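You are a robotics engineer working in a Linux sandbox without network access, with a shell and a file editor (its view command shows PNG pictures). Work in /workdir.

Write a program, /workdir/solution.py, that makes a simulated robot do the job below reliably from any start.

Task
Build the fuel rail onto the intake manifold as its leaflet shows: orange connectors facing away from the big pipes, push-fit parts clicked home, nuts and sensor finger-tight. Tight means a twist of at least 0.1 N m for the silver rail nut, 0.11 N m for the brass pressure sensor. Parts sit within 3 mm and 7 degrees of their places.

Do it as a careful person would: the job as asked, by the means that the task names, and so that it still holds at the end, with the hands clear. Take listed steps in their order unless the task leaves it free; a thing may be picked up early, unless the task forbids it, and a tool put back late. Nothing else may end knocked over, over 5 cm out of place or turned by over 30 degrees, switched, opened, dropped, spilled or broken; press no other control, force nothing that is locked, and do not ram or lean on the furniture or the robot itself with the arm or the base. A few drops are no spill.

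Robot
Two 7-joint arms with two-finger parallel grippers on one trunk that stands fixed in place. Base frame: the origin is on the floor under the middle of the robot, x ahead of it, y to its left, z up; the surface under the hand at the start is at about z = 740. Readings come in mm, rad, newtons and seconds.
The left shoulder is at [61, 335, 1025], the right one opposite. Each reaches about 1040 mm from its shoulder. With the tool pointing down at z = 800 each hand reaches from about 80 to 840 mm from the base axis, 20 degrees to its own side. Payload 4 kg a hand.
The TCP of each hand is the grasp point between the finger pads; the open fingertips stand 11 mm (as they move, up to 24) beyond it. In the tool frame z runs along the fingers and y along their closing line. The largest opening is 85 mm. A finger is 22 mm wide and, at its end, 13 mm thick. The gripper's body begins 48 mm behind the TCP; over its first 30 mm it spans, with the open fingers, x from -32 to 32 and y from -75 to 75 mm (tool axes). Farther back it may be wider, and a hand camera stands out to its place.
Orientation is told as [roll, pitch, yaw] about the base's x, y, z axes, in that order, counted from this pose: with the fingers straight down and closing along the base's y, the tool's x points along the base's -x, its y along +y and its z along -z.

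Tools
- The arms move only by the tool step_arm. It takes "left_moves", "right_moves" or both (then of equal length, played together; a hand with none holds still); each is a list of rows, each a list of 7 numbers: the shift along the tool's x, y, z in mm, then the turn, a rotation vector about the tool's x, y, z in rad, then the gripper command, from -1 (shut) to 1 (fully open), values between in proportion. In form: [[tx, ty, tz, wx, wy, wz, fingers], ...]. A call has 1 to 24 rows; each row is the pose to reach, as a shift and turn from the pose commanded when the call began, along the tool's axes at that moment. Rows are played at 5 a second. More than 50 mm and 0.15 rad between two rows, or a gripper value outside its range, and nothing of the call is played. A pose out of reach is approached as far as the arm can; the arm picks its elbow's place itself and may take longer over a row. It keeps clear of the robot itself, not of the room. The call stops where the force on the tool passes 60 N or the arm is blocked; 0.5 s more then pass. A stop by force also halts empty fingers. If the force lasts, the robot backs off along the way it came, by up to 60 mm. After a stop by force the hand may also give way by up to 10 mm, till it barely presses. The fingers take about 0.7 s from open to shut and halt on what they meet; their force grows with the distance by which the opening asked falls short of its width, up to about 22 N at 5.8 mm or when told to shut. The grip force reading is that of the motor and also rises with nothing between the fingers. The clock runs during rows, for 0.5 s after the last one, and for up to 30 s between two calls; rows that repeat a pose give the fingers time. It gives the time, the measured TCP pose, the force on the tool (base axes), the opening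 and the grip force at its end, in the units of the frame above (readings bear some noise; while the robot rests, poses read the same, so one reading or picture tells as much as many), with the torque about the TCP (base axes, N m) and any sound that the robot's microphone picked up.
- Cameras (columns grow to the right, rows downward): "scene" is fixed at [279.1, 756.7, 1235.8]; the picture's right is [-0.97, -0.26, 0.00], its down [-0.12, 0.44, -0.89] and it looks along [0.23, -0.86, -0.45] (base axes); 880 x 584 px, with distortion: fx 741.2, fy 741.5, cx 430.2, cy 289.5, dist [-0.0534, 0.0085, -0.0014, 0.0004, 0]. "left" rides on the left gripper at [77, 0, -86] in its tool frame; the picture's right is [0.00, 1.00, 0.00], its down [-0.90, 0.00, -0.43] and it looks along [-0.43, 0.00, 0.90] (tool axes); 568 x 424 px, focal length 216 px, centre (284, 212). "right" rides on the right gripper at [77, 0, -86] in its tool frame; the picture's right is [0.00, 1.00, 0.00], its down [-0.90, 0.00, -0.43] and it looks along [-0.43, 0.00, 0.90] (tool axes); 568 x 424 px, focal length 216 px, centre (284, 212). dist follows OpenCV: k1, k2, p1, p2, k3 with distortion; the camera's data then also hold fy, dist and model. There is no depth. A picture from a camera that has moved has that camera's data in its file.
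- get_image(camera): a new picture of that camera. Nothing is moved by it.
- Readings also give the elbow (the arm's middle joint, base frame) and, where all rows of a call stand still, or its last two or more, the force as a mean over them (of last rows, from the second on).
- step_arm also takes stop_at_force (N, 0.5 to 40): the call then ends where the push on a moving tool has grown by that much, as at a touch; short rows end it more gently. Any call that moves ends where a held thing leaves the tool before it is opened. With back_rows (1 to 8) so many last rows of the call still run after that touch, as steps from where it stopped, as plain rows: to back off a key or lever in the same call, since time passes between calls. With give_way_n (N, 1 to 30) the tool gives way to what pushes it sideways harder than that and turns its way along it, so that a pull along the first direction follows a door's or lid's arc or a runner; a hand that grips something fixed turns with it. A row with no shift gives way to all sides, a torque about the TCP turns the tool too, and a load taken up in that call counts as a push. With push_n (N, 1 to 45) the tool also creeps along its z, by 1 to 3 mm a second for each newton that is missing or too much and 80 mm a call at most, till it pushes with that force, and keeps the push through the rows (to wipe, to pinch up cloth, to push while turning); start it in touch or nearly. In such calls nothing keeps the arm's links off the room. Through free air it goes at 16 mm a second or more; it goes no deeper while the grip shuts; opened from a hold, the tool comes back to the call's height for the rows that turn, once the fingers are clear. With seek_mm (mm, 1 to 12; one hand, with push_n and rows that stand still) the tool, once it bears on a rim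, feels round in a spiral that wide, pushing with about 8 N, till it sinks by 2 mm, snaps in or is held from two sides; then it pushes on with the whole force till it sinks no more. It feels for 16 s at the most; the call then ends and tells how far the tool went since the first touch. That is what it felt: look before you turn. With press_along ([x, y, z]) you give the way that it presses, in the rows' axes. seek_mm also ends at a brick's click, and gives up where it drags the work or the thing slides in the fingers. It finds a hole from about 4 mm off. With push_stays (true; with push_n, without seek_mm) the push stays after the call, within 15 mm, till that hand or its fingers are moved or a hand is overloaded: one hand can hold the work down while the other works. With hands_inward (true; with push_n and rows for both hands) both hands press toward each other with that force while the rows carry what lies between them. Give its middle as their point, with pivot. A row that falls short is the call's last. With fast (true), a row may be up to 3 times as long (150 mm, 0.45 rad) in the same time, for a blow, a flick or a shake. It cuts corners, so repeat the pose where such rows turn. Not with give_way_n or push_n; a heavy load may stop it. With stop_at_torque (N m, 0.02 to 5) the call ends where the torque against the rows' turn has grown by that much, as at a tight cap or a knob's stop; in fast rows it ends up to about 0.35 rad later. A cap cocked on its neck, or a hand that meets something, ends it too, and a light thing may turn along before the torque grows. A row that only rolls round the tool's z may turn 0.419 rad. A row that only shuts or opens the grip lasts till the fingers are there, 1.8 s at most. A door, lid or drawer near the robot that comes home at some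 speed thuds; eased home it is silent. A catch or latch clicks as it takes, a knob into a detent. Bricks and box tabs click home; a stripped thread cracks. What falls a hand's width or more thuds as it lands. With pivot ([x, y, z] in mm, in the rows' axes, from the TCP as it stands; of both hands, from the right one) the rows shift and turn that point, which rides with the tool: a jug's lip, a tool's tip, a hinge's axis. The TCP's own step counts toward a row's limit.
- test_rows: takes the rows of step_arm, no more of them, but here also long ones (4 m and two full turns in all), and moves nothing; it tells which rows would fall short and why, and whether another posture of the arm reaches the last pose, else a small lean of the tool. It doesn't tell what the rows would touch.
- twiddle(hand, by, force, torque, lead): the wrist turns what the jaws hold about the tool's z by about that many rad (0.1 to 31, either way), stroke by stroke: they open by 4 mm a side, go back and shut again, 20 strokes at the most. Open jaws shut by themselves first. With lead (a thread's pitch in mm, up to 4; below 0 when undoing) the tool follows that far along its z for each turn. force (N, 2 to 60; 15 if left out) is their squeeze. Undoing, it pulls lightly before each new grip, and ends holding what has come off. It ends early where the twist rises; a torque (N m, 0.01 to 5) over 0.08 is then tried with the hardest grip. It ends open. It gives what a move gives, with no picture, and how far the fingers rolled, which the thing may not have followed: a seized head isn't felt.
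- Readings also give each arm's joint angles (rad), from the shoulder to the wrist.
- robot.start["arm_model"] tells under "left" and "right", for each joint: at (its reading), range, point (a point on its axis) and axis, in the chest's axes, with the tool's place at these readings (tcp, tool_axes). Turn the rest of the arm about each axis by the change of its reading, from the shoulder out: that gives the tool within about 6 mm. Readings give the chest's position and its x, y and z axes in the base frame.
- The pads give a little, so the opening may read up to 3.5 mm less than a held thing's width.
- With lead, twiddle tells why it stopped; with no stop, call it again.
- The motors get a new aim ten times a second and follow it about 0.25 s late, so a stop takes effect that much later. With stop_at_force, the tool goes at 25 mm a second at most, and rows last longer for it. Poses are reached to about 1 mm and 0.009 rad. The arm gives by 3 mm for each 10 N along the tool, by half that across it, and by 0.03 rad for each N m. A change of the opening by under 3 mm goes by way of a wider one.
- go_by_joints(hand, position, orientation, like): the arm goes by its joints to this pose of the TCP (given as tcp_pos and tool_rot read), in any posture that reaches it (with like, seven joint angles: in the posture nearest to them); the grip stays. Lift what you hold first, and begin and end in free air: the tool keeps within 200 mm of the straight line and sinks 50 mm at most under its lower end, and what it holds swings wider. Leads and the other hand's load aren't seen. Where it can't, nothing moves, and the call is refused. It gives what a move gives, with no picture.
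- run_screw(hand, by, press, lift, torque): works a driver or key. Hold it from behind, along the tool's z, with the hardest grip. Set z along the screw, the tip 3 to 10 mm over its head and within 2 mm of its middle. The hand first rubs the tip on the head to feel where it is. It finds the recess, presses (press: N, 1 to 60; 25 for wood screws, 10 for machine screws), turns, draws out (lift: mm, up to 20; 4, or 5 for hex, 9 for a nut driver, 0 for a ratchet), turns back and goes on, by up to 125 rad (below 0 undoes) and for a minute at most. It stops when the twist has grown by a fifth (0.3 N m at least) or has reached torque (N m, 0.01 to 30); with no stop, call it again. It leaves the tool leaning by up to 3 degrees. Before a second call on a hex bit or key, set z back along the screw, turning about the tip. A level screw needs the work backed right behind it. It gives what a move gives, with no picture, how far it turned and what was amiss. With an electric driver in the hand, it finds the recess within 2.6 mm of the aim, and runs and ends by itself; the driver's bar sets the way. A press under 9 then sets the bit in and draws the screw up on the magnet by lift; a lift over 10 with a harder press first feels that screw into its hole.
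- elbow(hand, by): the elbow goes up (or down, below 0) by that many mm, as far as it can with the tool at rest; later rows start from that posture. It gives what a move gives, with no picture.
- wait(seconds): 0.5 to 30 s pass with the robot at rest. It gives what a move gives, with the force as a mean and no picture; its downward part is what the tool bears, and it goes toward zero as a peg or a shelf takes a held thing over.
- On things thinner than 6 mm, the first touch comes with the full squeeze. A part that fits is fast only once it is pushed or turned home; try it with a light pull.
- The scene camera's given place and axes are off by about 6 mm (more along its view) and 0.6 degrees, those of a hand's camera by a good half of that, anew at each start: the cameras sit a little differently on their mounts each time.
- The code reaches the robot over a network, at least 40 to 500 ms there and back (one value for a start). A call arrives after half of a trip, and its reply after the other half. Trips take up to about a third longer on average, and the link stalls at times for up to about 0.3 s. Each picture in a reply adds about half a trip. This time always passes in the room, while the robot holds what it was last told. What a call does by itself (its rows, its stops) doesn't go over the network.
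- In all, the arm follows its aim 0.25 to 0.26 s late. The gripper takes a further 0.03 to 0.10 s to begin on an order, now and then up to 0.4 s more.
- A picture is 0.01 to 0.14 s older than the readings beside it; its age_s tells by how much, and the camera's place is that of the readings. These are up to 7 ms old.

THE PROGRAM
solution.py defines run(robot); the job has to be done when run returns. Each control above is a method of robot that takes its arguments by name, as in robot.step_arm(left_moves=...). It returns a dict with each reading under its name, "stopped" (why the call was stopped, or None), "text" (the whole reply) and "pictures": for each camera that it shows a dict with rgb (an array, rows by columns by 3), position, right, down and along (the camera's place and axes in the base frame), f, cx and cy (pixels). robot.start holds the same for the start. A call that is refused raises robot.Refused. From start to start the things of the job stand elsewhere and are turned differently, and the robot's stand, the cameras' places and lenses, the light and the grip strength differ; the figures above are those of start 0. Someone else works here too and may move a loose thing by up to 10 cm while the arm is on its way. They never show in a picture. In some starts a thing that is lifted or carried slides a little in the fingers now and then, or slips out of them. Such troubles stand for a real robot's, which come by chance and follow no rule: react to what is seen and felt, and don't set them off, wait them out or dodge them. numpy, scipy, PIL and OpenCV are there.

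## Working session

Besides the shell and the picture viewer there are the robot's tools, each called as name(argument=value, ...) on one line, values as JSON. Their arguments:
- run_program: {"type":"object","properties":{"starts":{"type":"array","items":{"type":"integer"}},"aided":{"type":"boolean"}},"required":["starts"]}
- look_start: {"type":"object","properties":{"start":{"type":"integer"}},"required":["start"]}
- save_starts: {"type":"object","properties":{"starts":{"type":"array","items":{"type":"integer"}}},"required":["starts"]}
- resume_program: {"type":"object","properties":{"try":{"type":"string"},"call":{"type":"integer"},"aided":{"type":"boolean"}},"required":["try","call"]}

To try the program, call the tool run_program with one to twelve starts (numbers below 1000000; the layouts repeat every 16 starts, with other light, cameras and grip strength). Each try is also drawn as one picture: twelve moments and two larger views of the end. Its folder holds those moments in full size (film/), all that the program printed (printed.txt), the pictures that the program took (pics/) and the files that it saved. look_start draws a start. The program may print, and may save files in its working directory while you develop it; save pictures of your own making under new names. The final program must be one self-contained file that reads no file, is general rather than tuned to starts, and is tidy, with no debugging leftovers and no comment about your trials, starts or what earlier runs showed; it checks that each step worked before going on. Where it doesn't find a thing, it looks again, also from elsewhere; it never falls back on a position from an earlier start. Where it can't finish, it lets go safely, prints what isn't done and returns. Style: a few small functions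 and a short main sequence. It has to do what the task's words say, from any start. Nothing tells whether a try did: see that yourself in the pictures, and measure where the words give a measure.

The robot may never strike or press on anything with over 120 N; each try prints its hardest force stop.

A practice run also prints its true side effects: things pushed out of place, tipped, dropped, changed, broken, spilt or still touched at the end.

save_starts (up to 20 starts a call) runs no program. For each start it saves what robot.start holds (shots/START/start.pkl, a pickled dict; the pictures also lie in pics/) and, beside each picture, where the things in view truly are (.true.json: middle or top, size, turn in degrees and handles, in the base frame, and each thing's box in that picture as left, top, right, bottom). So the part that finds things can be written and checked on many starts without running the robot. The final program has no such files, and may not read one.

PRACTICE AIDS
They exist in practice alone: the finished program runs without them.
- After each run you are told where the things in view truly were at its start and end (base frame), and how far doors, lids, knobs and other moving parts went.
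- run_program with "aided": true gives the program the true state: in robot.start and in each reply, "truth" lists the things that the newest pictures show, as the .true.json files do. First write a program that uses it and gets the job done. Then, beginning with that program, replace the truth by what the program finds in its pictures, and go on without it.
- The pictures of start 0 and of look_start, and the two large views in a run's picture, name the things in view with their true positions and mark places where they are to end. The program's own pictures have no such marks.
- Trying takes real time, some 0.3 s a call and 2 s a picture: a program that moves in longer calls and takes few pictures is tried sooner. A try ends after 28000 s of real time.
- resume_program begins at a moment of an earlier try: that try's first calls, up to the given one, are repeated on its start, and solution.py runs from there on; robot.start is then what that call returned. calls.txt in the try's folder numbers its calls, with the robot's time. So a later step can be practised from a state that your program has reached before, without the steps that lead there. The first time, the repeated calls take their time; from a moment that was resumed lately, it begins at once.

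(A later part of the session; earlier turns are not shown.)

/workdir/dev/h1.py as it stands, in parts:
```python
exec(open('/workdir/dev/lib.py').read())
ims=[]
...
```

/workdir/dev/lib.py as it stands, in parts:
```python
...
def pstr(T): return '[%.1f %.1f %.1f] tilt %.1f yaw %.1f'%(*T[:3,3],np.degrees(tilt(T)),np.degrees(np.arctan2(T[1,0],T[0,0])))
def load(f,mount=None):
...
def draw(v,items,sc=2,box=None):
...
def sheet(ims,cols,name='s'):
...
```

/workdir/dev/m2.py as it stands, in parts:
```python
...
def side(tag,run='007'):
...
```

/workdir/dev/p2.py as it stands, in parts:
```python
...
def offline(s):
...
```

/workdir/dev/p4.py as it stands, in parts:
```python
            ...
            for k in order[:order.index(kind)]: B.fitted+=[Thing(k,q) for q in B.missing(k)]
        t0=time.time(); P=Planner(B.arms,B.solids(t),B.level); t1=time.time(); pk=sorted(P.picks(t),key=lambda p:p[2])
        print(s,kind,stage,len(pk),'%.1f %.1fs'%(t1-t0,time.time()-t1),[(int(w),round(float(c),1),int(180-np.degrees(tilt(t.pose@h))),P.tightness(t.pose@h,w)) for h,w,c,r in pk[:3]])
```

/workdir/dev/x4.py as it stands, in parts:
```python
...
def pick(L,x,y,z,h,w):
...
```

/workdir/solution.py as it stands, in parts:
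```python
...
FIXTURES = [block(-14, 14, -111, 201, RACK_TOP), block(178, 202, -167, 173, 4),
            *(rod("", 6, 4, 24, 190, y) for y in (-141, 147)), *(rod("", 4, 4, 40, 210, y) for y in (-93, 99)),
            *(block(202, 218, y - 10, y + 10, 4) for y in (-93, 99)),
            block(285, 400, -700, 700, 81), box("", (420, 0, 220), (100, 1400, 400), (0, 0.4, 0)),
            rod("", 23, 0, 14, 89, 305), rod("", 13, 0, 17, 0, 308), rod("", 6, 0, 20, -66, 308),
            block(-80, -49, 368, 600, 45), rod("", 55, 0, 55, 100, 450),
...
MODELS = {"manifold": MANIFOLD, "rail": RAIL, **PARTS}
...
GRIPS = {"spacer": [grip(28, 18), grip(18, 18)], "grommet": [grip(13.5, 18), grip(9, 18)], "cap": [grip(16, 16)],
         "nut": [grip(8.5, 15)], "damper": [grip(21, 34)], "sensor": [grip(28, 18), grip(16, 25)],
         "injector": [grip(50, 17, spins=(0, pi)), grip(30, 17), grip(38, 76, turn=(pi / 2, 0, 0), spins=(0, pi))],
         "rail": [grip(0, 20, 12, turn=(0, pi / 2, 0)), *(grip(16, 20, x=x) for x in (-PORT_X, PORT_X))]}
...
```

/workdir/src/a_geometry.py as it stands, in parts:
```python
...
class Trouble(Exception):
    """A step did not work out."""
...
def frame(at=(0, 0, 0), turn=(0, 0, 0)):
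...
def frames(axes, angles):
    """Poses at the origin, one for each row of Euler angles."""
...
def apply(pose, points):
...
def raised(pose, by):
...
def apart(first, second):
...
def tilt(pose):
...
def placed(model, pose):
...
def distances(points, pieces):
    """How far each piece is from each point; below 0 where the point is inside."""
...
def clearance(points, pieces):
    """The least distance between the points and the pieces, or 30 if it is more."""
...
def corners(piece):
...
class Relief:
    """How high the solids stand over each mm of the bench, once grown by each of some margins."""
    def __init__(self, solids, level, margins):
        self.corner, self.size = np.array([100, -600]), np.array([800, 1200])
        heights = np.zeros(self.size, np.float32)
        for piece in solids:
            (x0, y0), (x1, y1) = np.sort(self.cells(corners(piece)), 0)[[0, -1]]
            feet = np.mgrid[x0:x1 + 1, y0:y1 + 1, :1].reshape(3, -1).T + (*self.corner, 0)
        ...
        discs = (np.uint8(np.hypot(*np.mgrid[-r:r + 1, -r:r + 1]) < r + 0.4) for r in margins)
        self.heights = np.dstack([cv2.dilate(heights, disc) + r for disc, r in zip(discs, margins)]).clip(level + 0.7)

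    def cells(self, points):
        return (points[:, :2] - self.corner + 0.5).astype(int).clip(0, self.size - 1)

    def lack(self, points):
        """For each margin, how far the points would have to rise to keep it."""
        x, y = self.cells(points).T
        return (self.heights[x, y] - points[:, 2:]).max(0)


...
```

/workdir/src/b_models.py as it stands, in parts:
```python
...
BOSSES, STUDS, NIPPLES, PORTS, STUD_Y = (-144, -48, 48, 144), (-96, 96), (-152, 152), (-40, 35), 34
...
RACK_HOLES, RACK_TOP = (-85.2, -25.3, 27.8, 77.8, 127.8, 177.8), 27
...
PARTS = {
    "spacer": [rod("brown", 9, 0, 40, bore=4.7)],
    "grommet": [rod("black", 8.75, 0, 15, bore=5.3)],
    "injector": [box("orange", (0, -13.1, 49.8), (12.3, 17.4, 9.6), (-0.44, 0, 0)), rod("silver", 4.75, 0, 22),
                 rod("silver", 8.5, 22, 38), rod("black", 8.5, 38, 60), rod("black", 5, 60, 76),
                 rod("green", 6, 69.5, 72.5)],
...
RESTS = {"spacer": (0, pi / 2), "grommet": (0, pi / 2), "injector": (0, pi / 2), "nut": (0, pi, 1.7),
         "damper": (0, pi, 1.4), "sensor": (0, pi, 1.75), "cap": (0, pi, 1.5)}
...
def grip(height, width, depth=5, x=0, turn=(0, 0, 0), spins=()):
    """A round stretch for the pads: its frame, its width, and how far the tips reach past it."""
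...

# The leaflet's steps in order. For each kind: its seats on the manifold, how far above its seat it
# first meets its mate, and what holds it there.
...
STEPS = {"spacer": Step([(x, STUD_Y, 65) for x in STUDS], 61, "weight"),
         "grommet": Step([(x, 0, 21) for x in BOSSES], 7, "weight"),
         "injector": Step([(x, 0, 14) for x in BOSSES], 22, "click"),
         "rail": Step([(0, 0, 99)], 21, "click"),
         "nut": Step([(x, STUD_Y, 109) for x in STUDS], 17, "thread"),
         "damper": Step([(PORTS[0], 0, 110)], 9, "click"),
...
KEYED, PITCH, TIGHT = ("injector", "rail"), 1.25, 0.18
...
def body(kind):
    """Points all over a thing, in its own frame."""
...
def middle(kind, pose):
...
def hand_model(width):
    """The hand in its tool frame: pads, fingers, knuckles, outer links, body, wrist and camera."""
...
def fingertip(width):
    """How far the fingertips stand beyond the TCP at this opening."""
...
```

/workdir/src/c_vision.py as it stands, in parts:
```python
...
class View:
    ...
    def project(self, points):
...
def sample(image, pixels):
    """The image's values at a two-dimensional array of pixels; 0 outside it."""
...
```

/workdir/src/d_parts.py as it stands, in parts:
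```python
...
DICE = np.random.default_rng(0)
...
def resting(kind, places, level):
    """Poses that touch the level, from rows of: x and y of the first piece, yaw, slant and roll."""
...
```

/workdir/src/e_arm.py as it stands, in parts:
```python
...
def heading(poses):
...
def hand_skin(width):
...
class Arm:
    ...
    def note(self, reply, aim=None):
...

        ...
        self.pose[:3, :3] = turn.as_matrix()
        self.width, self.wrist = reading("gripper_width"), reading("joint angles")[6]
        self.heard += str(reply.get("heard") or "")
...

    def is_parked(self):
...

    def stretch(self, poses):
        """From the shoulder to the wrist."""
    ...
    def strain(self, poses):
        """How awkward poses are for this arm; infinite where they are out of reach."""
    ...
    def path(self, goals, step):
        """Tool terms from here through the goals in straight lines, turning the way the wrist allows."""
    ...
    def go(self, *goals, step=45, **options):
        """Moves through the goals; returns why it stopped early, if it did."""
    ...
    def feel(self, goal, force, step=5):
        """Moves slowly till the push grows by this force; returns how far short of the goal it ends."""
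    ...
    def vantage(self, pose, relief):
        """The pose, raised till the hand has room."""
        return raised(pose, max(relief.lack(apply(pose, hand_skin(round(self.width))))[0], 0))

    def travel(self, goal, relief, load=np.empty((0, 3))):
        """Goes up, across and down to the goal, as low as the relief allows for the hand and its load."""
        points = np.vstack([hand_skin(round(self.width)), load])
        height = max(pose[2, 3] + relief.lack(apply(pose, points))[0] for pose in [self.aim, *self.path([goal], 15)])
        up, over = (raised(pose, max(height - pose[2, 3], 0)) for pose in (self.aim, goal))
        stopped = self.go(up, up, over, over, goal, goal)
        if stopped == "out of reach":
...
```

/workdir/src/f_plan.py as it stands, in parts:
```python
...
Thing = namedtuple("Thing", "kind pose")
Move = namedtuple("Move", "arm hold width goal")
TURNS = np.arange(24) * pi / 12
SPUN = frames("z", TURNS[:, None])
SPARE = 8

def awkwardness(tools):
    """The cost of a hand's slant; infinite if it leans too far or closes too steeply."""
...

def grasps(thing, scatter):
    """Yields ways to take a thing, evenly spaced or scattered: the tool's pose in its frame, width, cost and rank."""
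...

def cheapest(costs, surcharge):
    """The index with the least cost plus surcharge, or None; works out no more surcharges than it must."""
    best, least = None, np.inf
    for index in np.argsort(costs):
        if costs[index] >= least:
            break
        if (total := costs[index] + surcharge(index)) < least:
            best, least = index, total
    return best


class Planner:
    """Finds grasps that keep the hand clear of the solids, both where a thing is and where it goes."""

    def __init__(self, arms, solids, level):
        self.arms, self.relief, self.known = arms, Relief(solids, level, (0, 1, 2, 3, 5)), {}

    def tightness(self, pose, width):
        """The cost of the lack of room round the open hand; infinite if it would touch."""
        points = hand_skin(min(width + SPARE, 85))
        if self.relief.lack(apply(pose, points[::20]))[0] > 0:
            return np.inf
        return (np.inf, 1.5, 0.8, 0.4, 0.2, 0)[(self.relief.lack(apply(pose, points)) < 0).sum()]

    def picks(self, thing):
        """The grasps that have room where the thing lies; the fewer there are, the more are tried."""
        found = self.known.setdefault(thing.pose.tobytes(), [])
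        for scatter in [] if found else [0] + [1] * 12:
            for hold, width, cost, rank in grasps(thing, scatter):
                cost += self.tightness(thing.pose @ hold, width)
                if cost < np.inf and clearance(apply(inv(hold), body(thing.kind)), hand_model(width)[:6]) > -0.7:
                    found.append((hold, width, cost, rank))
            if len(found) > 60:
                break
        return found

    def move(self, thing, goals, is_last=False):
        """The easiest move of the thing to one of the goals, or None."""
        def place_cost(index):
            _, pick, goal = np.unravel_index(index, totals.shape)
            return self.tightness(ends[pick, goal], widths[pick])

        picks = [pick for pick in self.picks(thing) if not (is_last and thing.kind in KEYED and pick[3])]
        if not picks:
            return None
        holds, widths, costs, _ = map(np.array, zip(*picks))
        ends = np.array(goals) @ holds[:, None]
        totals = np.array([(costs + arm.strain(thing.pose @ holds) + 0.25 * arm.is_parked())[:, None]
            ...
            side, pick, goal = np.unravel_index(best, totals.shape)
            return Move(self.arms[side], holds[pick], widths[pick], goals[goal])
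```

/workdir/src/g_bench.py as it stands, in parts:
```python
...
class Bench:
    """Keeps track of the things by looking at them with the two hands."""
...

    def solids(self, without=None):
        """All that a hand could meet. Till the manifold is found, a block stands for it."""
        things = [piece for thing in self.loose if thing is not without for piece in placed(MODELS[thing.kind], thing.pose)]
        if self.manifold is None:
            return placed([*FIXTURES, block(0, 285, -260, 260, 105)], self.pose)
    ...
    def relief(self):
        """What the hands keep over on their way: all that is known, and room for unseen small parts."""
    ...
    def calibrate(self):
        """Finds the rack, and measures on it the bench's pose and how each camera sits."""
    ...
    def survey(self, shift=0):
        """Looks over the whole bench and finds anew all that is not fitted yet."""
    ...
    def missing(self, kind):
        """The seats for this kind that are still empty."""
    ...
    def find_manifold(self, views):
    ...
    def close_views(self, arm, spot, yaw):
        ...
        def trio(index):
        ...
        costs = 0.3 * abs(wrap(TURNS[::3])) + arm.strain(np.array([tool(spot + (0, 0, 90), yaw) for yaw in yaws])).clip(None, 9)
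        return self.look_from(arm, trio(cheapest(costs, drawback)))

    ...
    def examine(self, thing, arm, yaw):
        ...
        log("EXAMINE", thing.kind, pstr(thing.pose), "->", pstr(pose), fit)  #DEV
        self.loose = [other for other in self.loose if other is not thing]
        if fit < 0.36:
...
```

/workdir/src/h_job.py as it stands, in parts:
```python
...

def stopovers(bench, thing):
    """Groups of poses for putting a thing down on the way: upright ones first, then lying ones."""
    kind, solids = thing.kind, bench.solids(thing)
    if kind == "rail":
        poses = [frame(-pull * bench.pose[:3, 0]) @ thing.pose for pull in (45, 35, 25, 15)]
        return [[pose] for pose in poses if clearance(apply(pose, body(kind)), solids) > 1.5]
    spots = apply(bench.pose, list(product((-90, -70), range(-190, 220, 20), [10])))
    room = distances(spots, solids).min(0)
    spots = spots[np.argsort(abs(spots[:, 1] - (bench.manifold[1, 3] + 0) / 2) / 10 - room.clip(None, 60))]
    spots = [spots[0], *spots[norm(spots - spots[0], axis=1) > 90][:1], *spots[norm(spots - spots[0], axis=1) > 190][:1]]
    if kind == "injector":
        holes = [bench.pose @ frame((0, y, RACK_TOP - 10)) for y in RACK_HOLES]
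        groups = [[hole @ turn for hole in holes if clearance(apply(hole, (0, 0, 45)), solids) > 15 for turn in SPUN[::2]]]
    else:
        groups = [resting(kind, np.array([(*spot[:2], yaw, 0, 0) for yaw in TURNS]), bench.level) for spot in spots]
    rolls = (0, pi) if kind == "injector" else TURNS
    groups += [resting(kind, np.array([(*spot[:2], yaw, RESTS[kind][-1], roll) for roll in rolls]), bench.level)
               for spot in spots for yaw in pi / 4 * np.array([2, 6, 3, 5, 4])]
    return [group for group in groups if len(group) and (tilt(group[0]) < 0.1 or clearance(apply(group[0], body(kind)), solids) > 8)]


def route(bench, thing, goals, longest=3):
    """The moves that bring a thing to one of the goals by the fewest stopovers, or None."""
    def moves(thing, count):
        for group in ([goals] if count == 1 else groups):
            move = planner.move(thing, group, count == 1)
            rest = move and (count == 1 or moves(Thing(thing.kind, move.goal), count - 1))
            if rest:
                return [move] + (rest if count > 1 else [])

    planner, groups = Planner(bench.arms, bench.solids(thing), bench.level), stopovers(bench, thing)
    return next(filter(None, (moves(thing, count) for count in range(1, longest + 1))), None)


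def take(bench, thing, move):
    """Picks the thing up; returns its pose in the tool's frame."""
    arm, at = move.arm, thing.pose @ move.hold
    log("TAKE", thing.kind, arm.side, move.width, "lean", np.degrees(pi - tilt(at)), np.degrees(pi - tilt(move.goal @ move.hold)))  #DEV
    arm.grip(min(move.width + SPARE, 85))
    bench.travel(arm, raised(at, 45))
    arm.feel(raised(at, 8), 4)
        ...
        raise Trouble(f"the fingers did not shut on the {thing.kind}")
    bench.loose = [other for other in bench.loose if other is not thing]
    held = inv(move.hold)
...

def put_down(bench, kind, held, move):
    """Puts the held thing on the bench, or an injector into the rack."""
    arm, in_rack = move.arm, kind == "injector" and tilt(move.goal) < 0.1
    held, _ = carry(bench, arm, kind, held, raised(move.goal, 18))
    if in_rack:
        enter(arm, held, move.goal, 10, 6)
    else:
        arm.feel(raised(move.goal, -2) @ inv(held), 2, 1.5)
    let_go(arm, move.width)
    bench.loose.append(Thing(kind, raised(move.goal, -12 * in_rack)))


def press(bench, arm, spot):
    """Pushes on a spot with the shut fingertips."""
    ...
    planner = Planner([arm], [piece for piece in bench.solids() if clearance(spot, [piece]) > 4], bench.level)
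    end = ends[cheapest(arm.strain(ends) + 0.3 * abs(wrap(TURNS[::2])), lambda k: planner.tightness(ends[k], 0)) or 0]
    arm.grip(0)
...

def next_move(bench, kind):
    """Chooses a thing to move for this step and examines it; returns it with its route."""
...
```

```bash
cd /workdir; python3 - <<'E'
def sub(f,a,b):
    s=open(f).read(); assert s.count(a)==1,(f,a,s.count(a)); open(f,'w').write(s.replace(a,b))
f='src/f_plan.py'
s=open(f).read()
i=s.index('def grasps('); j=s.index('def cheapest(')
s=s[:i]+s[j:]
i=s.index('    def tightness('); j=s.index('    def move(')
s=s[:i]+'''    def tightness(self, pose, width):
        """The cost of the lack of room round the open hand; over TOUCHING by how much of it would touch."""
        for stride in (12, 1):
            lack = self.relief.lack(apply(pose, hand_skin(min(width + SPARE, 85))[::stride]))
            if lack[:, 0].max() > 0:
                return TOUCHING + (stride * lack[:, 0].clip(0, 4).sum()) ** 0.5 / 4
        return (1.5, 0.8, 0.4, 0.2, 0)[(lack[:, 1:].max(0) < 0).sum()]

    def grasps(self, thing, rank):
        """The grasps on one stretch of a thing that have room: the tool's pose in the thing's frame, width,
        cost and rank. They are spaced evenly; where few have room, more are bred from the best."""
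        spot, width, depth, spins = GRIPS[thing.kind][rank]
        _, _, (x, y, _, _), _ = thing.pose @ spot
        terms, found = np.array(list(product(spins or np.arctan2(y, x) + TURNS, TURNS, [pi], (0, -6, 6), [0], [0]))), []
        for size in (1, 1, 0.7, 0.7, 0.5, 0.3):
            holds = spot @ frames("ZYX", terms[:, :3])
            holds[:, :3, 3] += np.einsum("nij,nj->ni", holds[:, :3, :3], terms[:, 3:] + (0, 0, depth - fingertip(width)))
            costs = awkwardness(thing.pose @ holds) + 0.3 * rank + 0.06 * norm(terms[:, 3:], axis=1)
            for index in np.flatnonzero(costs < np.inf):
                costs[index] += self.tightness(thing.pose @ holds[index], width)
            found += [(hold, width, cost, rank) for hold, cost in zip(holds, costs) if cost < TOUCHING
                      and clearance(apply(inv(hold), body(thing.kind)), hand_model(width)[:6]) > -0.7]
            if len(found) > 60 * size:
                break
            terms = np.repeat(terms[np.argsort(costs)[:24]], 12, 0)
            terms += size * DICE.normal(0, [0.1 * (not spins), 0.1, 0, 2, 0, 2], terms.shape)
            terms[:, 3:] = terms[:, 3:].clip((-8.5, 0, -3), (8.5, 0, 8))
        return found

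'''+s[j:]
s=s.replace('''        picks = [pick for pick in self.picks(thing) if not (is_last and thing.kind in KEYED and pick[3])]
''','''        if thing.pose.tobytes() not in self.known:
            self.known[thing.pose.tobytes()] = sum((self.grasps(thing, rank) for rank in range(len(GRIPS[thing.kind]))), [])
        picks = [pick for pick in self.known[thing.pose.tobytes()] if not (is_last and thing.kind in KEYED and pick[3])]
''')
s=s.replace("SPARE = 8","SPARE, TOUCHING = 8, 20")
s=s.replace("best, least = None, np.inf","best, least = None, TOUCHING")
s=s.replace('''or None; works out no more surcharges than it must.''','''or None. Works out no more surcharges than it must.''')
open(f,'w').write(s)
sub('src/a_geometry.py','''        """For each margin, how far the points would have to rise to keep it."""''','''        """How far each point would have to rise to keep each margin."""''')
sub('src/a_geometry.py',"(self.heights[x, y] - points[:, 2:]).max(0)","self.heights[x, y] - points[:, 2:]")
sub('src/e_arm.py',"relief.lack(apply(pose, points))[0]","relief.lack(apply(pose, points)).max()")
sub('src/e_arm.py',"max(relief.lack(apply(pose, hand_skin(round(self.width))))[0], 0)","relief.lack(apply(pose, hand_skin(round(self.width)))).max(initial=0)")
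s=open('dev/p4.py').read().replace("P.picks(t)","sum((P.grasps(t,r) for r in range(len(GRIPS[kind]))),[])"); open('dev/p4.py','w').write(s)
E
python3 dev/p4.py
cat > dev/p5.py <<'E'
exec(open('/workdir/dev/p2.py').read().split('FITS=[]')[0])
ims=[]
for s,kind,x,y in [(10,'grommet',29.3,65.2),(13,'cap',157.5,-152)]:
    B=offline(s); vs,_=survey(s); sv=vs[6:12]+vs[17:]
    c=apply(B.pose,(x,y,0))
    ok=[v for v in sv if sample(v.clear,v.project(c[None,None]))[0,0]]
    for v in sorted(ok,key=lambda v:norm(v.eye-c))[:2]: ims.append(draw(v,[placed(MODELS[t.kind],t.pose) for t in B.loose if t.kind!='rail']+[placed(FIXTURES,B.pose)],2,(c,150)))
sheet(ims,2)
E
python3 dev/p5.py
```

```text
1 injector now 70 0.4 2.5s [(76, 1.4, 1, 0.4), (76, 1.7, 2, 0.8), (76, 1.7, 1, 0.8)]
1 injector then 72 0.4 2.0s [(76, 1.5, 4, 0.4), (76, 1.5, 1, 0.4), (76, 1.5, 4, 0.4)]
3 injector now 98 0.3 4.3s [(17, 1.6, 30, 0.4), (17, 1.7, 12, 0.8), (17, 1.8, 27, 0.8)]
3 injector then 158 0.3 4.0s [(12, 1.4, 4, 0.2), (12, 1.4, 5, 0.2), (12, 1.5, 10, 0.2)]
5 cap now 64 0.3 0.6s [(16, 0.7, 13, 0), (16, 0.8, 12, 0.2), (16, 0.8, 17, 0.2)]
5 cap then 101 0.3 0.5s [(16, 0.8, 15, 0.2), (16, 0.9, 23, 0.2), (16, 1.0, 26, 0.2)]
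6 injector now 82 0.4 3.6s [(10, 1.5, 3, 0.2), (10, 1.5, 5, 0), (10, 1.6, 0, 0)]
6 injector then 87 0.4 3.4s [(10, 1.5, 1, 0), (10, 1.5, 3, 0), (10, 1.6, 0, 0)]
8 nut now 122 0.4 0.7s [(15, 0.5, 14, 0.2), (15, 0.6, 15, 0.2), (15, 0.6, 14, 0.2)]
8 nut then 88 0.3 0.6s [(15, 0.6, 27, 0), (15, 0.7, 27, 0.2), (15, 0.7, 28, 0.2)]
9 injector now 388 0.3 6.0s [(12, 1.0, 1, 0), (12, 1.1, 7, 0), (12, 1.1, 3, 0.2)]
9 injector then 434 0.4 6.2s [(12, 0.9, 2, 0), (12, 1.1, 3, 0.2), (12, 1.1, 1, 0)]
9 injector now 195 0.4 2.1s [(12, 1.3, 0, 0), (12, 1.3, 0, 0), (12, 1.3, 0, 0)]
9 injector then 64 0.3 1.6s [(12, 1.3, 0, 0), (12, 1.3, 0, 0), (12, 1.4, 4, 0)]
10 grommet now 63 0.3 1.3s [(18, 1.7, 8, 1.5), (18, 1.8, 8, 1.5), (18, 1.8, 32, 0.8)]
10 grommet then 55 0.3 1.1s [(18, 1.7, 0, 1.5), (18, 1.8, 8, 1.5), (18, 1.8, 9, 1.5)]
13 cap now 0 0.3 0.3s []
13 cap then 48 0.3 0.6s [(16, 1.1, 9, 0.8), (16, 1.3, 8, 0.8), (16, 1.3, 3, 0.8)]
14 nut now 238 0.4 0.7s [(15, 0.0, 0, 0), (15, 0.0, 0, 0), (15, 0.0, 1, 0)]
14 nut then 55 0.4 1.0s [(15, 1.5, 15, 0.8), (15, 1.5, 17, 0.8), (15, 1.5, 18, 0.8)]
```

View /workdir/pics/s.png

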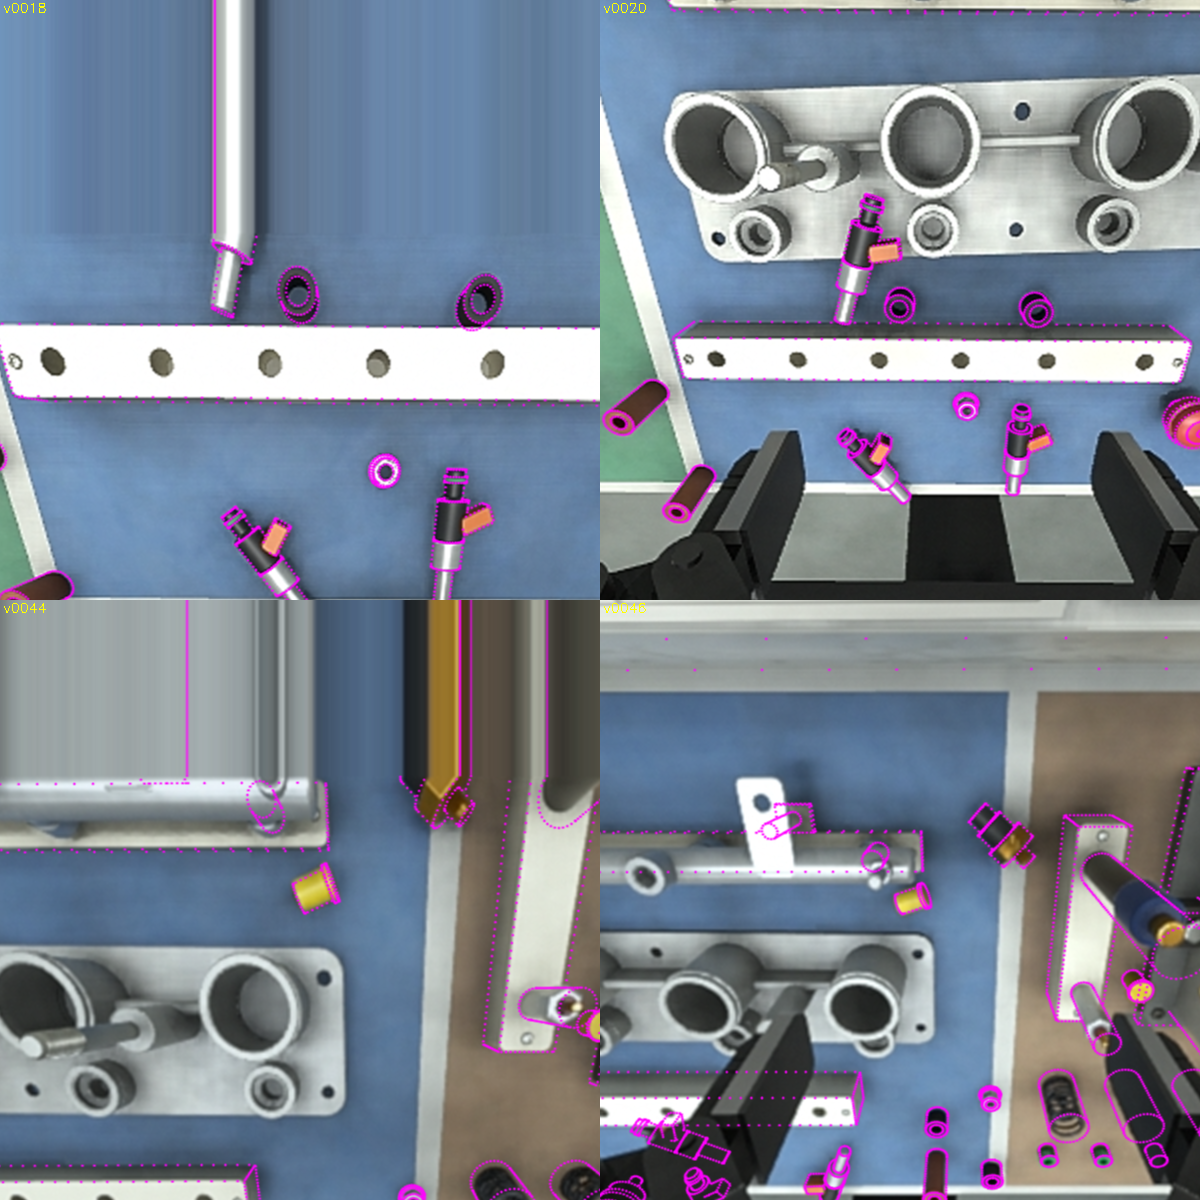

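```bash
cd /workdir; python3 - <<'E'
def sub(f,a,b):
    s=open(f).read(); assert s.count(a)==1,(f,a,s.count(a)); open(f,'w').write(s.replace(a,b))
f='src/b_models.py'
s=open(f).read()
i=s.index('GRIPS = '); j=s.index("# The leaflet's steps")
s=s[:i]+'''def endwise(length):
    return grip(length / 2, length, turn=(pi / 2, 0, 0), spins=(0, pi))


GRIPS = {"spacer": [grip(28, 18), grip(18, 18), endwise(40)], "grommet": [grip(13.5, 18), grip(9, 18), endwise(15)],
         "cap": [grip(16, 16), endwise(18)], "nut": [grip(8.5, 15), endwise(11)], "damper": [grip(21, 34), endwise(33)],
         "sensor": [grip(16, 25), grip(28, 18), endwise(41)],
         "injector": [grip(50, 17, spins=(0, pi)), grip(30, 17), endwise(76), grip(71, 12), grip(11, 10)],
         "rail": [grip(0, 20, 10, -2, (0, pi / 2, 0)), *(grip(16, 20, x=x) for x in PORTS)]}

'''+s[j:]
open(f,'w').write(s)
f='src/f_plan.py'
sub(f,'"arm hold width goal"','"arm hold width goal tightness"')
sub(f,"return Move(self.arms[side], holds[pick], widths[pick], goals[goal])","return Move(self.arms[side], holds[pick], widths[pick], goals[goal], self.tightness(thing.pose @ holds[pick], widths[pick]))")
sub('src/e_arm.py',"stopped = self.go(up, up, over, over, goal, goal)","stopped = self.go(up, up, over, over, goal, goal, step=25 if len(load) else 45)")
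sub('src/g_bench.py','''    def solids(self, without=None):
        """All that a hand could meet. Till the manifold is found, a block stands for it."""
        things = [piece for thing in self.loose if thing is not without for piece in placed(MODELS[thing.kind], thing.pose)]
''','''    def but(self, *things):
        """The loose things other than these."""
        return [other for other in self.loose if all(other is not thing for thing in things)]

    def solids(self, *without):
        """All that a hand could meet. Till the manifold is found, a block stands for it."""
        things = [piece for thing in self.but(*without) for piece in placed(MODELS[thing.kind], thing.pose)]
''')
sub('src/g_bench.py',"self.loose = [other for other in self.loose if other is not thing]","self.loose = self.but(thing)")
f='src/h_job.py'
sub(f,"bench.loose = [other for other in bench.loose if other is not thing]","bench.loose = bench.but(thing)")
s=open(f).read()
i=s.index('def stopovers('); j=s.index('def take(')
s=s[:i]+'''def stopovers(bench, thing):
    """Groups of poses for putting a thing down on the way: upright ones first, then lying ones."""
    kind, solids = thing.kind, bench.solids(thing)
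    if kind == "rail":
        poses = [frame(-pull * bench.pose[:3, 0]) @ thing.pose for pull in (45, 35, 25, 15)]
        return [[pose] for pose in poses if clearance(apply(pose, body(kind)), solids) > 1.5]
    spots, places = apply(bench.pose, list(product((-85, -65), range(-190, 220, 20), [5]))), []
    merit = distances(spots, solids).min(0).clip(None, 60) - abs(spots[:, 1]) / 20
    for _ in range(3):
        places.append(spots[merit.argmax(), :2])
        merit[norm(spots[:, :2] - places[-1], axis=1) < 90] = -np.inf
    if kind == "injector":
        holes = [bench.pose @ frame((0, y, 5)) for y in RACK_HOLES]
        groups = [[hole @ turn for hole in holes if clearance(apply(hole, (0, 0, 55)), solids) > 15 for turn in SPUN[::2]]]
    else:
        groups = [resting(kind, np.array([(*place, yaw, 0, 0) for yaw in TURNS]), bench.level) for place in places]
    rolls = (0, pi) if kind == "injector" else TURNS
    groups += [resting(kind, np.array([(*place, yaw, RESTS[kind][-1], roll) for roll in rolls]), bench.level)
               for place in places for yaw in pi / 4 * np.array([2, 6, 3, 5])]
    return [group for group in groups if len(group) and clearance(apply(group[0], body(kind))[body(kind)[:, 2] > 35 * (tilt(group[0]) < 0.1 and kind == "injector")], solids) > 8]


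def route(bench, thing, longest=3):
    """The moves that bring a thing to a seat by the fewest stopovers, or None."""
    def moves(thing, count):
        for group in [seats] if count == 1 else groups:
            if count in (1, length) or tilt(group[0]) < 0.1 or tilt(thing.pose) < 0.1:
                move = planner.move(thing, group, count == 1)
                rest = move and ([] if count == 1 else moves(Thing(thing.kind, move.goal), count - 1))
                if rest is not None:
                    return [move] + rest

    turns = SPUN[:1] if thing.kind in KEYED else SPUN
    seats = [bench.manifold @ seat @ turn for seat in bench.missing(thing.kind) for turn in turns]
    planner, groups = Planner(bench.arms, bench.solids(thing), bench.level), stopovers(bench, thing)
    for length in range(1, longest + 1):
        if found := moves(thing, length):
            return found


def aside(bench, thing):
    """A move that takes a thing to a stopover, or None."""
    planner = Planner(bench.arms, bench.solids(thing), bench.level)
    groups = (group for group in stopovers(bench, thing) if thing.kind == "injector" or apart(group[0], thing.pose) > 50)
    return next(filter(None, (planner.move(thing, group) for group in groups)), None)


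def difficulty(bench, thing, solids):
    """The cost of the best grasp of a thing among these solids."""
    return min((cost for _, _, cost, _ in Planner(bench.arms, solids, bench.level).picks(thing)), default=TOUCHING)


def blockers(bench, thing):
    """The loose parts without which the thing would be much easier to take, the nearest first."""
    points = apply(thing.pose, body(thing.kind))
    gaps = [(distances(points, placed(PARTS[other.kind], other.pose)).min(), other) for other in bench.but(thing) if other.kind in PARTS]
    close = [other for gap, other in sorted(gaps, key=lambda gap: gap[0]) if gap < 60]
    aim = difficulty(bench, thing, bench.solids(thing)) - 0.7
    single = [other for other in close if difficulty(bench, thing, bench.solids(thing, other)) < aim]
    return single or close * (difficulty(bench, thing, bench.solids(thing, *close)) < aim)


'''+s[j:]
i=s.index('def put_down('); j=s.index('def press(')
s=s[:i]+'''def put_down(bench, kind, held, move):
    """Puts the held thing on the bench, or an injector into the rack."""
    arm, in_rack = move.arm, kind == "injector" and tilt(move.goal) < 0.1
    held, _ = carry(bench, arm, kind, held, raised(move.goal, 30 if in_rack else 18))
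    if in_rack:
        enter(arm, held, raised(move.goal, 12), 10, 6)
    else:
        arm.feel(raised(move.goal, -2) @ inv(held), 2, 1.5)
    let_go(arm, move.width)
    bench.loose.append(Thing(kind, move.goal))


'''+s[j:]
i=s.index('def next_move(')
s=s[:i]+'''def shift(bench, thing):
    """Moves a thing to a stopover; tells whether there was a way."""
    move = aside(bench, thing)
    if move:
        thing = bench.examine(thing, move.arm, heading(thing.pose @ move.hold))
        move = aside(bench, thing)
    if move:
        log("ASIDE", thing.kind)  #DEV
        put_down(bench, thing.kind, take(bench, thing, move), move)
    return bool(move)


def advance(bench, kind):
    """Makes the next move towards fitting a part of this kind."""
    things = [thing for thing in reversed(bench.loose) if thing.kind == kind]
    if not things:
        raise Trouble(f"no {kind} is in sight")
    plans = ((thing, route(bench, thing, longest)) for longest in (1, 2, 3) for thing in things)
    thing, moves = next((plan for plan in plans if plan[1]), (things[0], None))
    if moves:
        thing = bench.examine(thing, moves[0].arm, heading(thing.pose @ moves[0].hold))
        moves = route(bench, thing)
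    if not moves or moves[0].tightness > 0.5:
        if any(shift(bench, other) for other in blockers(bench, thing)):
            return
    if not moves:
        raise Trouble(f"there is no way to move the {kind}")
    held = take(bench, thing, moves[0])
    try:
        (install if len(moves) == 1 else put_down)(bench, kind, held, moves[0])
    except Trouble:
        if moves[0].arm.is_holding():
            moves[0].arm.feel(raised(moves[0].arm.aim, 30), 25)
            put_down(bench, kind, held, moves[0]._replace(goal=thing.pose))
        raise


def make_room(bench, _):
    """Sets aside a part that would be hard to get at once the rail is on; tells whether there was one."""
    built = [piece for kind in ("spacer", "injector", "rail") for place in STEPS[kind].seats
             for piece in placed(MODELS[kind], bench.manifold @ frame(place))]
    for thing in bench.loose:
        if thing.kind not in ("spacer", "grommet", "rail") and distances(middle(thing.kind, thing.pose), built).min() < 130:
            later = difficulty(bench, thing, bench.solids(*bench.loose) + built)
            if later > 1.2 and later > difficulty(bench, thing, bench.solids(thing)) + 0.7:
                return shift(bench, thing)


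def recover(bench, shift):
    """Lets go of all safely and looks the bench over again."""
    for arm in bench.arms:
        if not arm.is_parked():
            arm.grip(min(arm.width + SPARE, 85))
            arm.go(raised(arm.aim, 40), step=5, stop_at_force=20)
    bench.survey(shift)


def repeat(bench, step):
    """Repeats a step while it has more to do, looking the bench over again after each setback."""
    setbacks = 0
    for _ in range(30):
        try:
            if not step():
                return
        except Trouble as trouble:
            setbacks += 1
            log("TROUBLE", trouble)  #DEV
            if setbacks > 4:
                raise
            recover(bench, 25 * (-1) ** setbacks)
    raise Trouble("the work made no headway")


def run(robot):
    bench = Bench(robot)
    try:
        bench.calibrate()
        bench.survey()
        repeat(bench, lambda: make_room(bench, 0))
        for kind in STEPS:
            repeat(bench, lambda: advance(bench, kind) or bench.missing(kind))
    except Trouble as trouble:
        print(f"Stopped: {trouble}. Not fitted:", ", ".join(kind for kind in STEPS for _ in bench.missing(kind)))
    for arm in bench.arms:
        bench.travel(arm, arm.home)
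'''
open(f,'w').write(s)
f='src/f_plan.py'
sub(f,'''        if thing.pose.tobytes() not in self.known:
            self.known[thing.pose.tobytes()] = sum((self.grasps(thing, rank) for rank in range(len(GRIPS[thing.kind]))), [])
        picks = [pick for pick in self.known[thing.pose.tobytes()] if not (is_last and thing.kind in KEYED and pick[3])]
''','''        picks = [pick for pick in self.picks(thing) if not (is_last and thing.kind in KEYED and pick[3])]
''')
sub(f,'''    def move(''','''    def picks(self, thing):
        key = thing.pose.tobytes()
        if key not in self.known:
            self.known[key] = [grasp for rank in range(len(GRIPS[thing.kind])) for grasp in self.grasps(thing, rank)]
        return self.known[key]

    def move(''')
sub('src/e_arm.py','''    def stretch(''','''    def is_holding(self):
        return self.opening == 0 and self.width > 4

    def stretch(''')
E
cat > dev/p2.py <<'E'
exec(open('/workdir/dev/lib.py').read())
def log_reply(*a): pass
class R: start={f'{s}_{k}':v for s in('left','right') for k,v in dict(tcp_pos=(400,0,1000),tool_rot=(0,0,0),gripper_width=85,**{'joint angles':[0]*7}).items()}
def mstr(p,mv):
    a,b=p@mv.hold,mv.goal@mv.hold
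    return '%s%d %.0f>%.0f%s'%(mv.arm.side[0],mv.width,180-np.degrees(tilt(a)),180-np.degrees(tilt(b)),' T%.1f'%mv.tightness if mv.tightness>.5 else '')
def offline(s):
    B=Bench(R); vs,B.pose=survey(s); sv=vs[6:12]+vs[17:]; f='/workdir/dev/w%d.pkl'%s
    if os.path.exists(f): B.manifold,L=pickle.load(open(f,'rb')); B.loose=[Thing(*t) for t in L]; return B
    B.find_manifold(sv); B.find_rail(sv)
    for kind in ("injector", "damper", "sensor", "spacer", "cap", "grommet", "nut"): B.find_parts(kind,sv)
    pickle.dump((B.manifold,[tuple(t) for t in B.loose]),open(f,'wb')); return B
FITS=[]
def log(*a):
    FITS.append(a)
    if a[0] in('ASIDE','TROUBLE'): OUT.append(' '.join(map(str,a)))
Bench.examine=lambda self,thing,*a: thing
def take(bench,thing,move):
    bench.loose=bench.but(thing); OUT.append(thing.kind[:3]+' '+mstr(thing.pose,move))
def put_down(bench,kind,held,move): bench.loose.append(Thing(kind,move.goal)); OUT[-1]+='~'
def install(bench,kind,held,move):
    bench.fitted.append(Thing(kind,inv(bench.manifold)@move.goal))
    if OUT[-1].endswith(' 0>0'): OUT.pop()
for s in map(int,sys.argv[1:]):
    OUT=[]; t0=time.time(); FITS.clear(); B=offline(s); print('S',s,'%.0fs'%(time.time()-t0),len(B.loose),' '.join('%s%.2f'%(a[-2][:3],a[-1]) for a in FITS if a[-1]<.5))
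    while make_room(B,0): pass
    for kind in STEPS:
        try:
            for n in range(20):
                advance(B,kind)
                if not B.missing(kind): break
            else: raise Trouble('loop')
        except Trouble as e:
            OUT.append('NONE %s %s'%(e,[pstr(inv(B.pose)@t.pose) for t in B.loose if t.kind==kind])); B.fitted+=[Thing(kind,p) for p in B.missing(kind)]; B.loose=[o for o in B.loose if o.kind!=kind]
    print('   ','; '.join(OUT),'%.0fs'%(time.time()-t0))
E
rm dev/w*.pkl; (bash dev/par.sh p2.py > /dev/null &) ; sleep 575; cat /tmp/o1 /tmp/o2
```

```text
S 0 65s 17 nut0.34
S 8 42s 17 dam0.41 sen0.48
```

```bash
cd /workdir; cat /tmp/o1 /tmp/o2; pkill -f p2.py; timeout -s INT 200 python3 -m cProfile -o /tmp/prof dev/p2.py 8 2>&1 | tail -3; python3 -c "
import pstats; pstats.Stats('/tmp/prof').sort_stats('cumtime').print_stats(28)" | cut -c1-150 | tail -32
```

```text
S 0 65s 17 nut0.34
S 8 42s 17 dam0.41 sen0.48
    
KeyboardInterrupt
S 8 2s 17 

   ncalls  tottime  percall  cumtime  percall filename:lineno(function)
       19    0.000    0.000  301.939   15.892 /workdir/src/h_job.py:205(<genexpr>)
        7    0.002    0.000  246.853   35.265 /workdir/src/h_job.py:200(advance)
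        1    0.000    0.000  199.848  199.848 dev/p2.py:1(<module>)
       19    0.008    0.000  192.702   10.142 /workdir/src/h_job.py:29(route)
    41/22    0.002    0.000  191.001    8.682 /workdir/src/h_job.py:31(moves)
       59    0.116    0.002  184.163    3.121 /workdir/src/f_plan.py:68(move)
    91/90    0.000    0.000  168.685    1.874 {built-in method builtins.next}
       13    0.000    0.000  168.681   12.975 /workdir/src/h_job.py:206(<genexpr>)
       61    0.004    0.000  166.838    2.735 /workdir/src/f_plan.py:62(picks)
      166    3.590    0.022  166.835    1.005 /workdir/src/f_plan.py:41(grasps)
   152574    4.645    0.000  150.485    0.001 /workdir/src/f_plan.py:33(tightness)
   222581   61.061    0.000   94.041    0.000 /workdir/src/a_geometry.py:144(lack)
   224606   16.187    0.000   33.106    0.000 /workdir/src/a_geometry.py:141(cells)
   508129   27.297    0.000   27.297    0.000 {method 'reduce' of 'numpy.ufunc' objects}
   284837   25.349    0.000   25.764    0.000 /workdir/src/a_geometry.py:40(apply)
    57853    0.285    0.000   24.973    0.000 /workdir/src/a_geometry.py:95(clearance)
   287120    0.676    0.000   24.681    0.000 {method 'max' of 'numpy.ndarray' objects}
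    57928   14.152    0.000   23.965    0.000 /workdir/src/a_geometry.py:81(distances)
   551623    1.040    0.000   21.485    0.000 {method 'clip' of 'numpy.ndarray' objects}
       33    0.159    0.005   18.882    0.572 /workdir/src/f_plan.py:16(cheapest)
    35613    0.563    0.000   18.710    0.001 /workdir/src/f_plan.py:70(place_cost)
       21    0.001    0.000    7.791    0.371 /workdir/src/f_plan.py:30(__init__)
       21    0.535    0.025    7.791    0.371 /workdir/src/a_geometry.py:129(__init__)
     2025    1.121    0.001    4.412    0.002 /workdir/src/a_geometry.py:104(crossing)
   231712    2.319    0.000    3.657    0.000 /workdir/src/a_geometry.py:85(<genexpr>)
```

```bash
cd /workdir; python3 - <<'E'
def sub(f,a,b):
    s=open(f).read(); assert s.count(a)==1,(f,a,s.count(a)); open(f,'w').write(s.replace(a,b))
f='src/f_plan.py'
s=open(f).read()
i=s.index('def cheapest(')
s=s[:i]+'''def cheapest(costs, surcharge):
    """The index with about the least cost plus surcharge, or None, and that sum. Works out few surcharges."""
    best, least = None, TOUCHING
    for index in np.argsort(costs):
        if costs[index] + 0.1 >= least:
            break
        if (total := costs[index] + surcharge(index)) < least:
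            best, least = index, total
    return best, least


def even_terms(thing):
    """Evenly spaced grasps, as rows of: which grip, spin round it, lean, and shift along and into the pads."""
    rows = []
    for rank, (spot, _, _, spins) in enumerate(GRIPS[thing.kind]):
        x, y = (thing.pose @ spot)[2, :2]
        rows += product([rank], spins or np.arctan2(y, x) + TURNS, TURNS, (0, -6, 6), [0])
    return np.array(rows)[grasps(thing, np.array(rows))[2] < np.inf]


def grasps(thing, terms):
    """For rows of terms: the tool's poses in the thing's frame, the widths and the costs."""
    rank, spin, lean, along, into = terms.T
    spots, widths, depths = (np.array([grip[k] for grip in GRIPS[thing.kind]])[rank.astype(int)] for k in range(3))
    holds = spots @ frames("ZYX", np.c_[spin, lean, pi + 0 * spin])
    holds[:, :3, 3] += along[:, None] * holds[:, :3, 0] + (into + depths - fingertip(widths))[:, None] * holds[:, :3, 2]
    return holds, widths, awkwardness(thing.pose @ holds) + 0.3 * rank + 0.06 * np.hypot(along, into)


class Planner:
    """Finds grasps that keep the hand clear of the solids, both where a thing is and where it goes."""

    def __init__(self, arms, solids, level):
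        self.arms, self.relief, self.known = arms, Relief(solids, level, (0, 1, 2, 3, 5)), {}

    def tightness(self, pose, width):
        """The cost of the lack of room round the open hand; over TOUCHING by how much of it would touch."""
        key = (*np.round(pose[:3] * [50, 50, 50, 3]).flat, width)
        if key not in self.known:
            for stride in (15, 1):
                lack = self.relief.lack(apply(pose, hand_skin(min(width + SPARE, 85))[::stride]))
                if lack[0].max() > 0:
                    break
            touch = (stride * lack[0].clip(0, 4).sum()) ** 0.5 / 4
            self.known[key] = TOUCHING + touch if touch else (1.5, 0.8, 0.4, 0.2, 0)[(lack[1:].max(1) < 0).sum()]
        return self.known[key]

    def pick_cost(self, thing, hold, width):
        cost = self.tightness(thing.pose @ hold, width)
        fouls = cost < TOUCHING and clearance(apply(inv(hold), body(thing.kind)), hand_model(width)[:6]) < -0.7
        return cost + TOUCHING * fouls

    def difficulty(self, thing, terms=None):
        """The cost of the best of the grasps."""
        holds, widths, costs = grasps(thing, even_terms(thing) if terms is None else terms)
        return cheapest(costs, lambda k: self.pick_cost(thing, holds[k], widths[k]))[1]

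    def options(self, thing):
        """The terms of the even grasps and, if none of them is easy, of others bred from the best."""
        brood = [even_terms(thing)]
        has_spins = np.array([bool(grip[3]) for grip in GRIPS[thing.kind]])
        for size in (1, 1, 0.7, 0.7, 0.5, 0.3) * int(self.difficulty(thing) > 0.75):
            costs = [cost + (cost < np.inf and self.pick_cost(thing, hold, width)) for hold, width, cost in zip(*grasps(thing, brood[-1]))]
            ranked = brood[-1][np.argsort(costs)]
            terms = np.vstack([ranked[ranked[:, 0] == rank][:40 // len(has_spins)] for rank in range(len(has_spins))]).repeat(10, 0)
            steps = size * DICE.normal(0, (0, 0.1, 0.1, 2, 2), terms.shape)
            steps[has_spins[terms[:, 0].astype(int)], 1] = 0
            brood.append((terms + steps).clip((0, -99, -99, -8.5, -3), (9, 99, 99, 8.5, 8)))
        return np.vstack(brood)

    def move(self, thing, terms, goals):
        """The easiest move of the thing to one of the goals by one of these grasps, or None."""
        @cache
        def at_start(pick):
            return self.pick_cost(thing, holds[pick], widths[pick])

        def at_both_ends(index):
            _, pick, goal = np.unravel_index(index, totals.shape)
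            return at_start(pick) + (at_start(pick) < TOUCHING and self.tightness(ends[pick, goal], widths[pick]))

        if not len(terms):
            return None
        holds, widths, costs = grasps(thing, terms)
        ends = np.array(goals) @ holds[:, None]
        totals = np.array([(costs + arm.strain(thing.pose @ holds) + 0.25 * arm.is_parked())[:, None]
                           + awkwardness(ends) + 0.5 * arm.strain(raised(ends, 30)) for arm in self.arms])
        best, _ = cheapest(totals.ravel(), at_both_ends)
        if best is not None:
            side, pick, goal = np.unravel_index(best, totals.shape)
            return Move(self.arms[side], holds[pick], widths[pick], goals[goal], at_start(pick))


'''
open(f,'w').write(s)
f='src/a_geometry.py'
sub(f,"self.heights = np.dstack([cv2.dilate(heights, disc) + r for disc, r in zip(discs, margins)]).clip(level + 0.7)","grown = [cv2.dilate(heights, disc).ravel() + r for disc, r in zip(discs, margins)]\n        self.heights = np.maximum(grown, np.float32(level + 0.7))")
sub(f,'''
    def cells(self, points):
        return (points[:, :2] - self.corner + 0.5).astype(int).clip(0, self.size - 1)
''','')
sub(f,"(x0, y0), (x1, y1) = np.sort(self.cells(corners(piece)), 0)[[0, -1]]","cells = (corners(piece)[:, :2] - self.corner).round().astype(int).clip(0, self.size - 1)\n            (x0, y0), (x1, y1) = cells.min(0), cells.max(0)")
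sub(f,'''        x, y = self.cells(points).T
        return self.heights[x, y] - points[:, 2:]''','''        x, y = ((points[:, k] - (self.corner[k] - 0.5)).astype(int) for k in (0, 1))
        return self.heights.take(x * self.size[1] + y, 1, mode="clip") - points[:, 2]''')
sub(f,'"""How far each point would have to rise to keep each margin."""','"""For each margin, how far each point would have to rise to keep it."""')
sub(f,"np.array([100, -600]), np.array([800, 1200])","np.array([50, -700]), np.array([900, 1400])")
sub('src/g_bench.py',"trio(cheapest(costs, drawback))","trio(cheapest(costs, drawback)[0])")
f='src/h_job.py'
sub(f,"planner.tightness(ends[k], 0)) or 0","planner.tightness(ends[k], 0))[0] or 0")
s=open(f).read()
i=s.index('def route('); j=s.index('def take(')
s=s[:i]+'''def route(bench, thing):
    """The moves that bring a thing to a seat by the fewest stopovers, or None."""
    def moves(thing, terms, count):
        if count == 1:
            last = planner.move(thing, terms[terms[:, 0] == 0] if thing.kind in KEYED else terms, seats)
            return last and [last]
        for group in groups:
            if move := planner.move(thing, terms, group):
                there = Thing(thing.kind, move.goal)
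                if rest := moves(there, even_terms(there), count - 1):
                    return [move] + rest

    turns = SPUN[:1] if thing.kind in KEYED else SPUN
    seats = [bench.manifold @ seat @ turn for seat in bench.missing(thing.kind) for turn in turns]
    planner, groups = Planner(bench.arms, bench.solids(thing), bench.level), stopovers(bench, thing)
    terms = planner.options(thing)
    return next(filter(None, (moves(thing, terms, count) for count in (1, 2, 3))), None)


def aside(bench, thing):
    """A move that takes a thing to a stopover, or None."""
    planner = Planner(bench.arms, bench.solids(thing), bench.level)
    groups = (group for group in stopovers(bench, thing) if apart(group[0], thing.pose) > 50)
    terms = planner.options(thing)
    return next(filter(None, (planner.move(thing, terms, group) for group in groups)), None)


def difficulty(bench, thing, solids):
    planner = Planner(bench.arms, solids, bench.level)
    return planner.difficulty(thing, planner.options(thing))


def blockers(bench, thing):
    """The loose parts without which the thing would be much easier to take, the nearest first."""
    points = apply(thing.pose, body(thing.kind))
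    gaps = [(distances(points, placed(PARTS[other.kind], other.pose)).min(), other) for other in bench.but(thing) if other.kind in PARTS]
    close = [other for gap, other in sorted(gaps, key=lambda gap: gap[0]) if gap < 60]
    aim = difficulty(bench, thing, bench.solids(thing)) - 0.7
    if not close or difficulty(bench, thing, bench.solids(thing, *close)) > aim:
        return []
    return [other for other in close if difficulty(bench, thing, bench.solids(thing, other)) < aim] or close


'''+s[j:]
s=s.replace('''    plans = ((thing, route(bench, thing, longest)) for longest in (1, 2, 3) for thing in things)
''','''    plans = ((thing, route(bench, thing)) for thing in sorted(things, key=lambda thing: tilt(thing.pose) > 0.3))
''')
open(f,'w').write(s)
E
timeout -s INT 300 python3 -m cProfile -o /tmp/prof dev/p2.py 8 2>&1 | tail -3; python3 -c "
import pstats; pstats.Stats('/tmp/prof').sort_stats('cumtime').print_stats(22)" | cut -c1-120 | tail -24
```

```text
S 8 2s 17 
    gro l18 15>15; NONE there is no way to move the injector ['[-78.2 13.0 8.4] tilt 89.3 yaw -100.8', '[-41.1 25.9 8.5] tilt 89.7 yaw -105.0', '[-23.6 267.7 7.5] tilt 89.3 yaw 17.5', '[-115.9 228.3 7.2] tilt 88.9 yaw 52.8']; rai l20 15>15; nut l15 24>24; dam r34 10>10~; dam r34 20>60 77s
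    518/1    0.017    0.000   78.466   78.466 {built-in method builtins.exec}
        1    0.001    0.001   78.466   78.466 dev/p2.py:1(<module>)
       15    0.001    0.000   71.844    4.790 /workdir/src/h_job.py:203(advance)
       32    0.014    0.000   70.841    2.214 /workdir/src/h_job.py:29(route)
  131/112    0.001    0.000   63.418    0.566 {built-in method builtins.next}
       29    0.000    0.000   53.719    1.852 /workdir/src/h_job.py:209(<genexpr>)
       33    0.000    0.000   53.719    1.628 /workdir/src/h_job.py:208(<genexpr>)
       74    0.000    0.000   49.665    0.671 /workdir/src/h_job.py:45(<genexpr>)
   332/42    0.134    0.000   49.665    1.182 /workdir/src/h_job.py:31(moves)
      626    0.829    0.001   38.778    0.062 /workdir/src/f_plan.py:86(move)
      666    0.668    0.001   31.250    0.047 /workdir/src/f_plan.py:16(cheapest)
   235643    2.299    0.000   28.628    0.000 /workdir/src/f_plan.py:92(at_both_ends)
    85107    2.988    0.000   25.707    0.000 /workdir/src/f_plan.py:51(tightness)
    28495    0.777    0.000   17.185    0.001 /workdir/src/f_plan.py:63(pick_cost)
       36    0.001    0.000   13.151    0.365 /workdir/src/f_plan.py:48(__init__)
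       36    2.203    0.061   13.149    0.365 /workdir/src/a_geometry.py:129(__init__)
      362    0.518    0.001   12.425    0.034 /workdir/src/f_plan.py:27(even_terms)
    53033    3.534    0.000   12.111    0.000 /workdir/src/a_geometry.py:143(lack)
    17743    0.062    0.000   10.024    0.001 /workdir/src/f_plan.py:88(at_start)
     1052    1.111    0.001    9.994    0.009 /workdir/src/f_plan.py:36(grasps)
       36    0.062    0.002    8.990    0.250 /workdir/src/f_plan.py:73(options)
     3470    2.099    0.001    8.309    0.002 /workdir/src/a_geometry.py:104(crossing)
```

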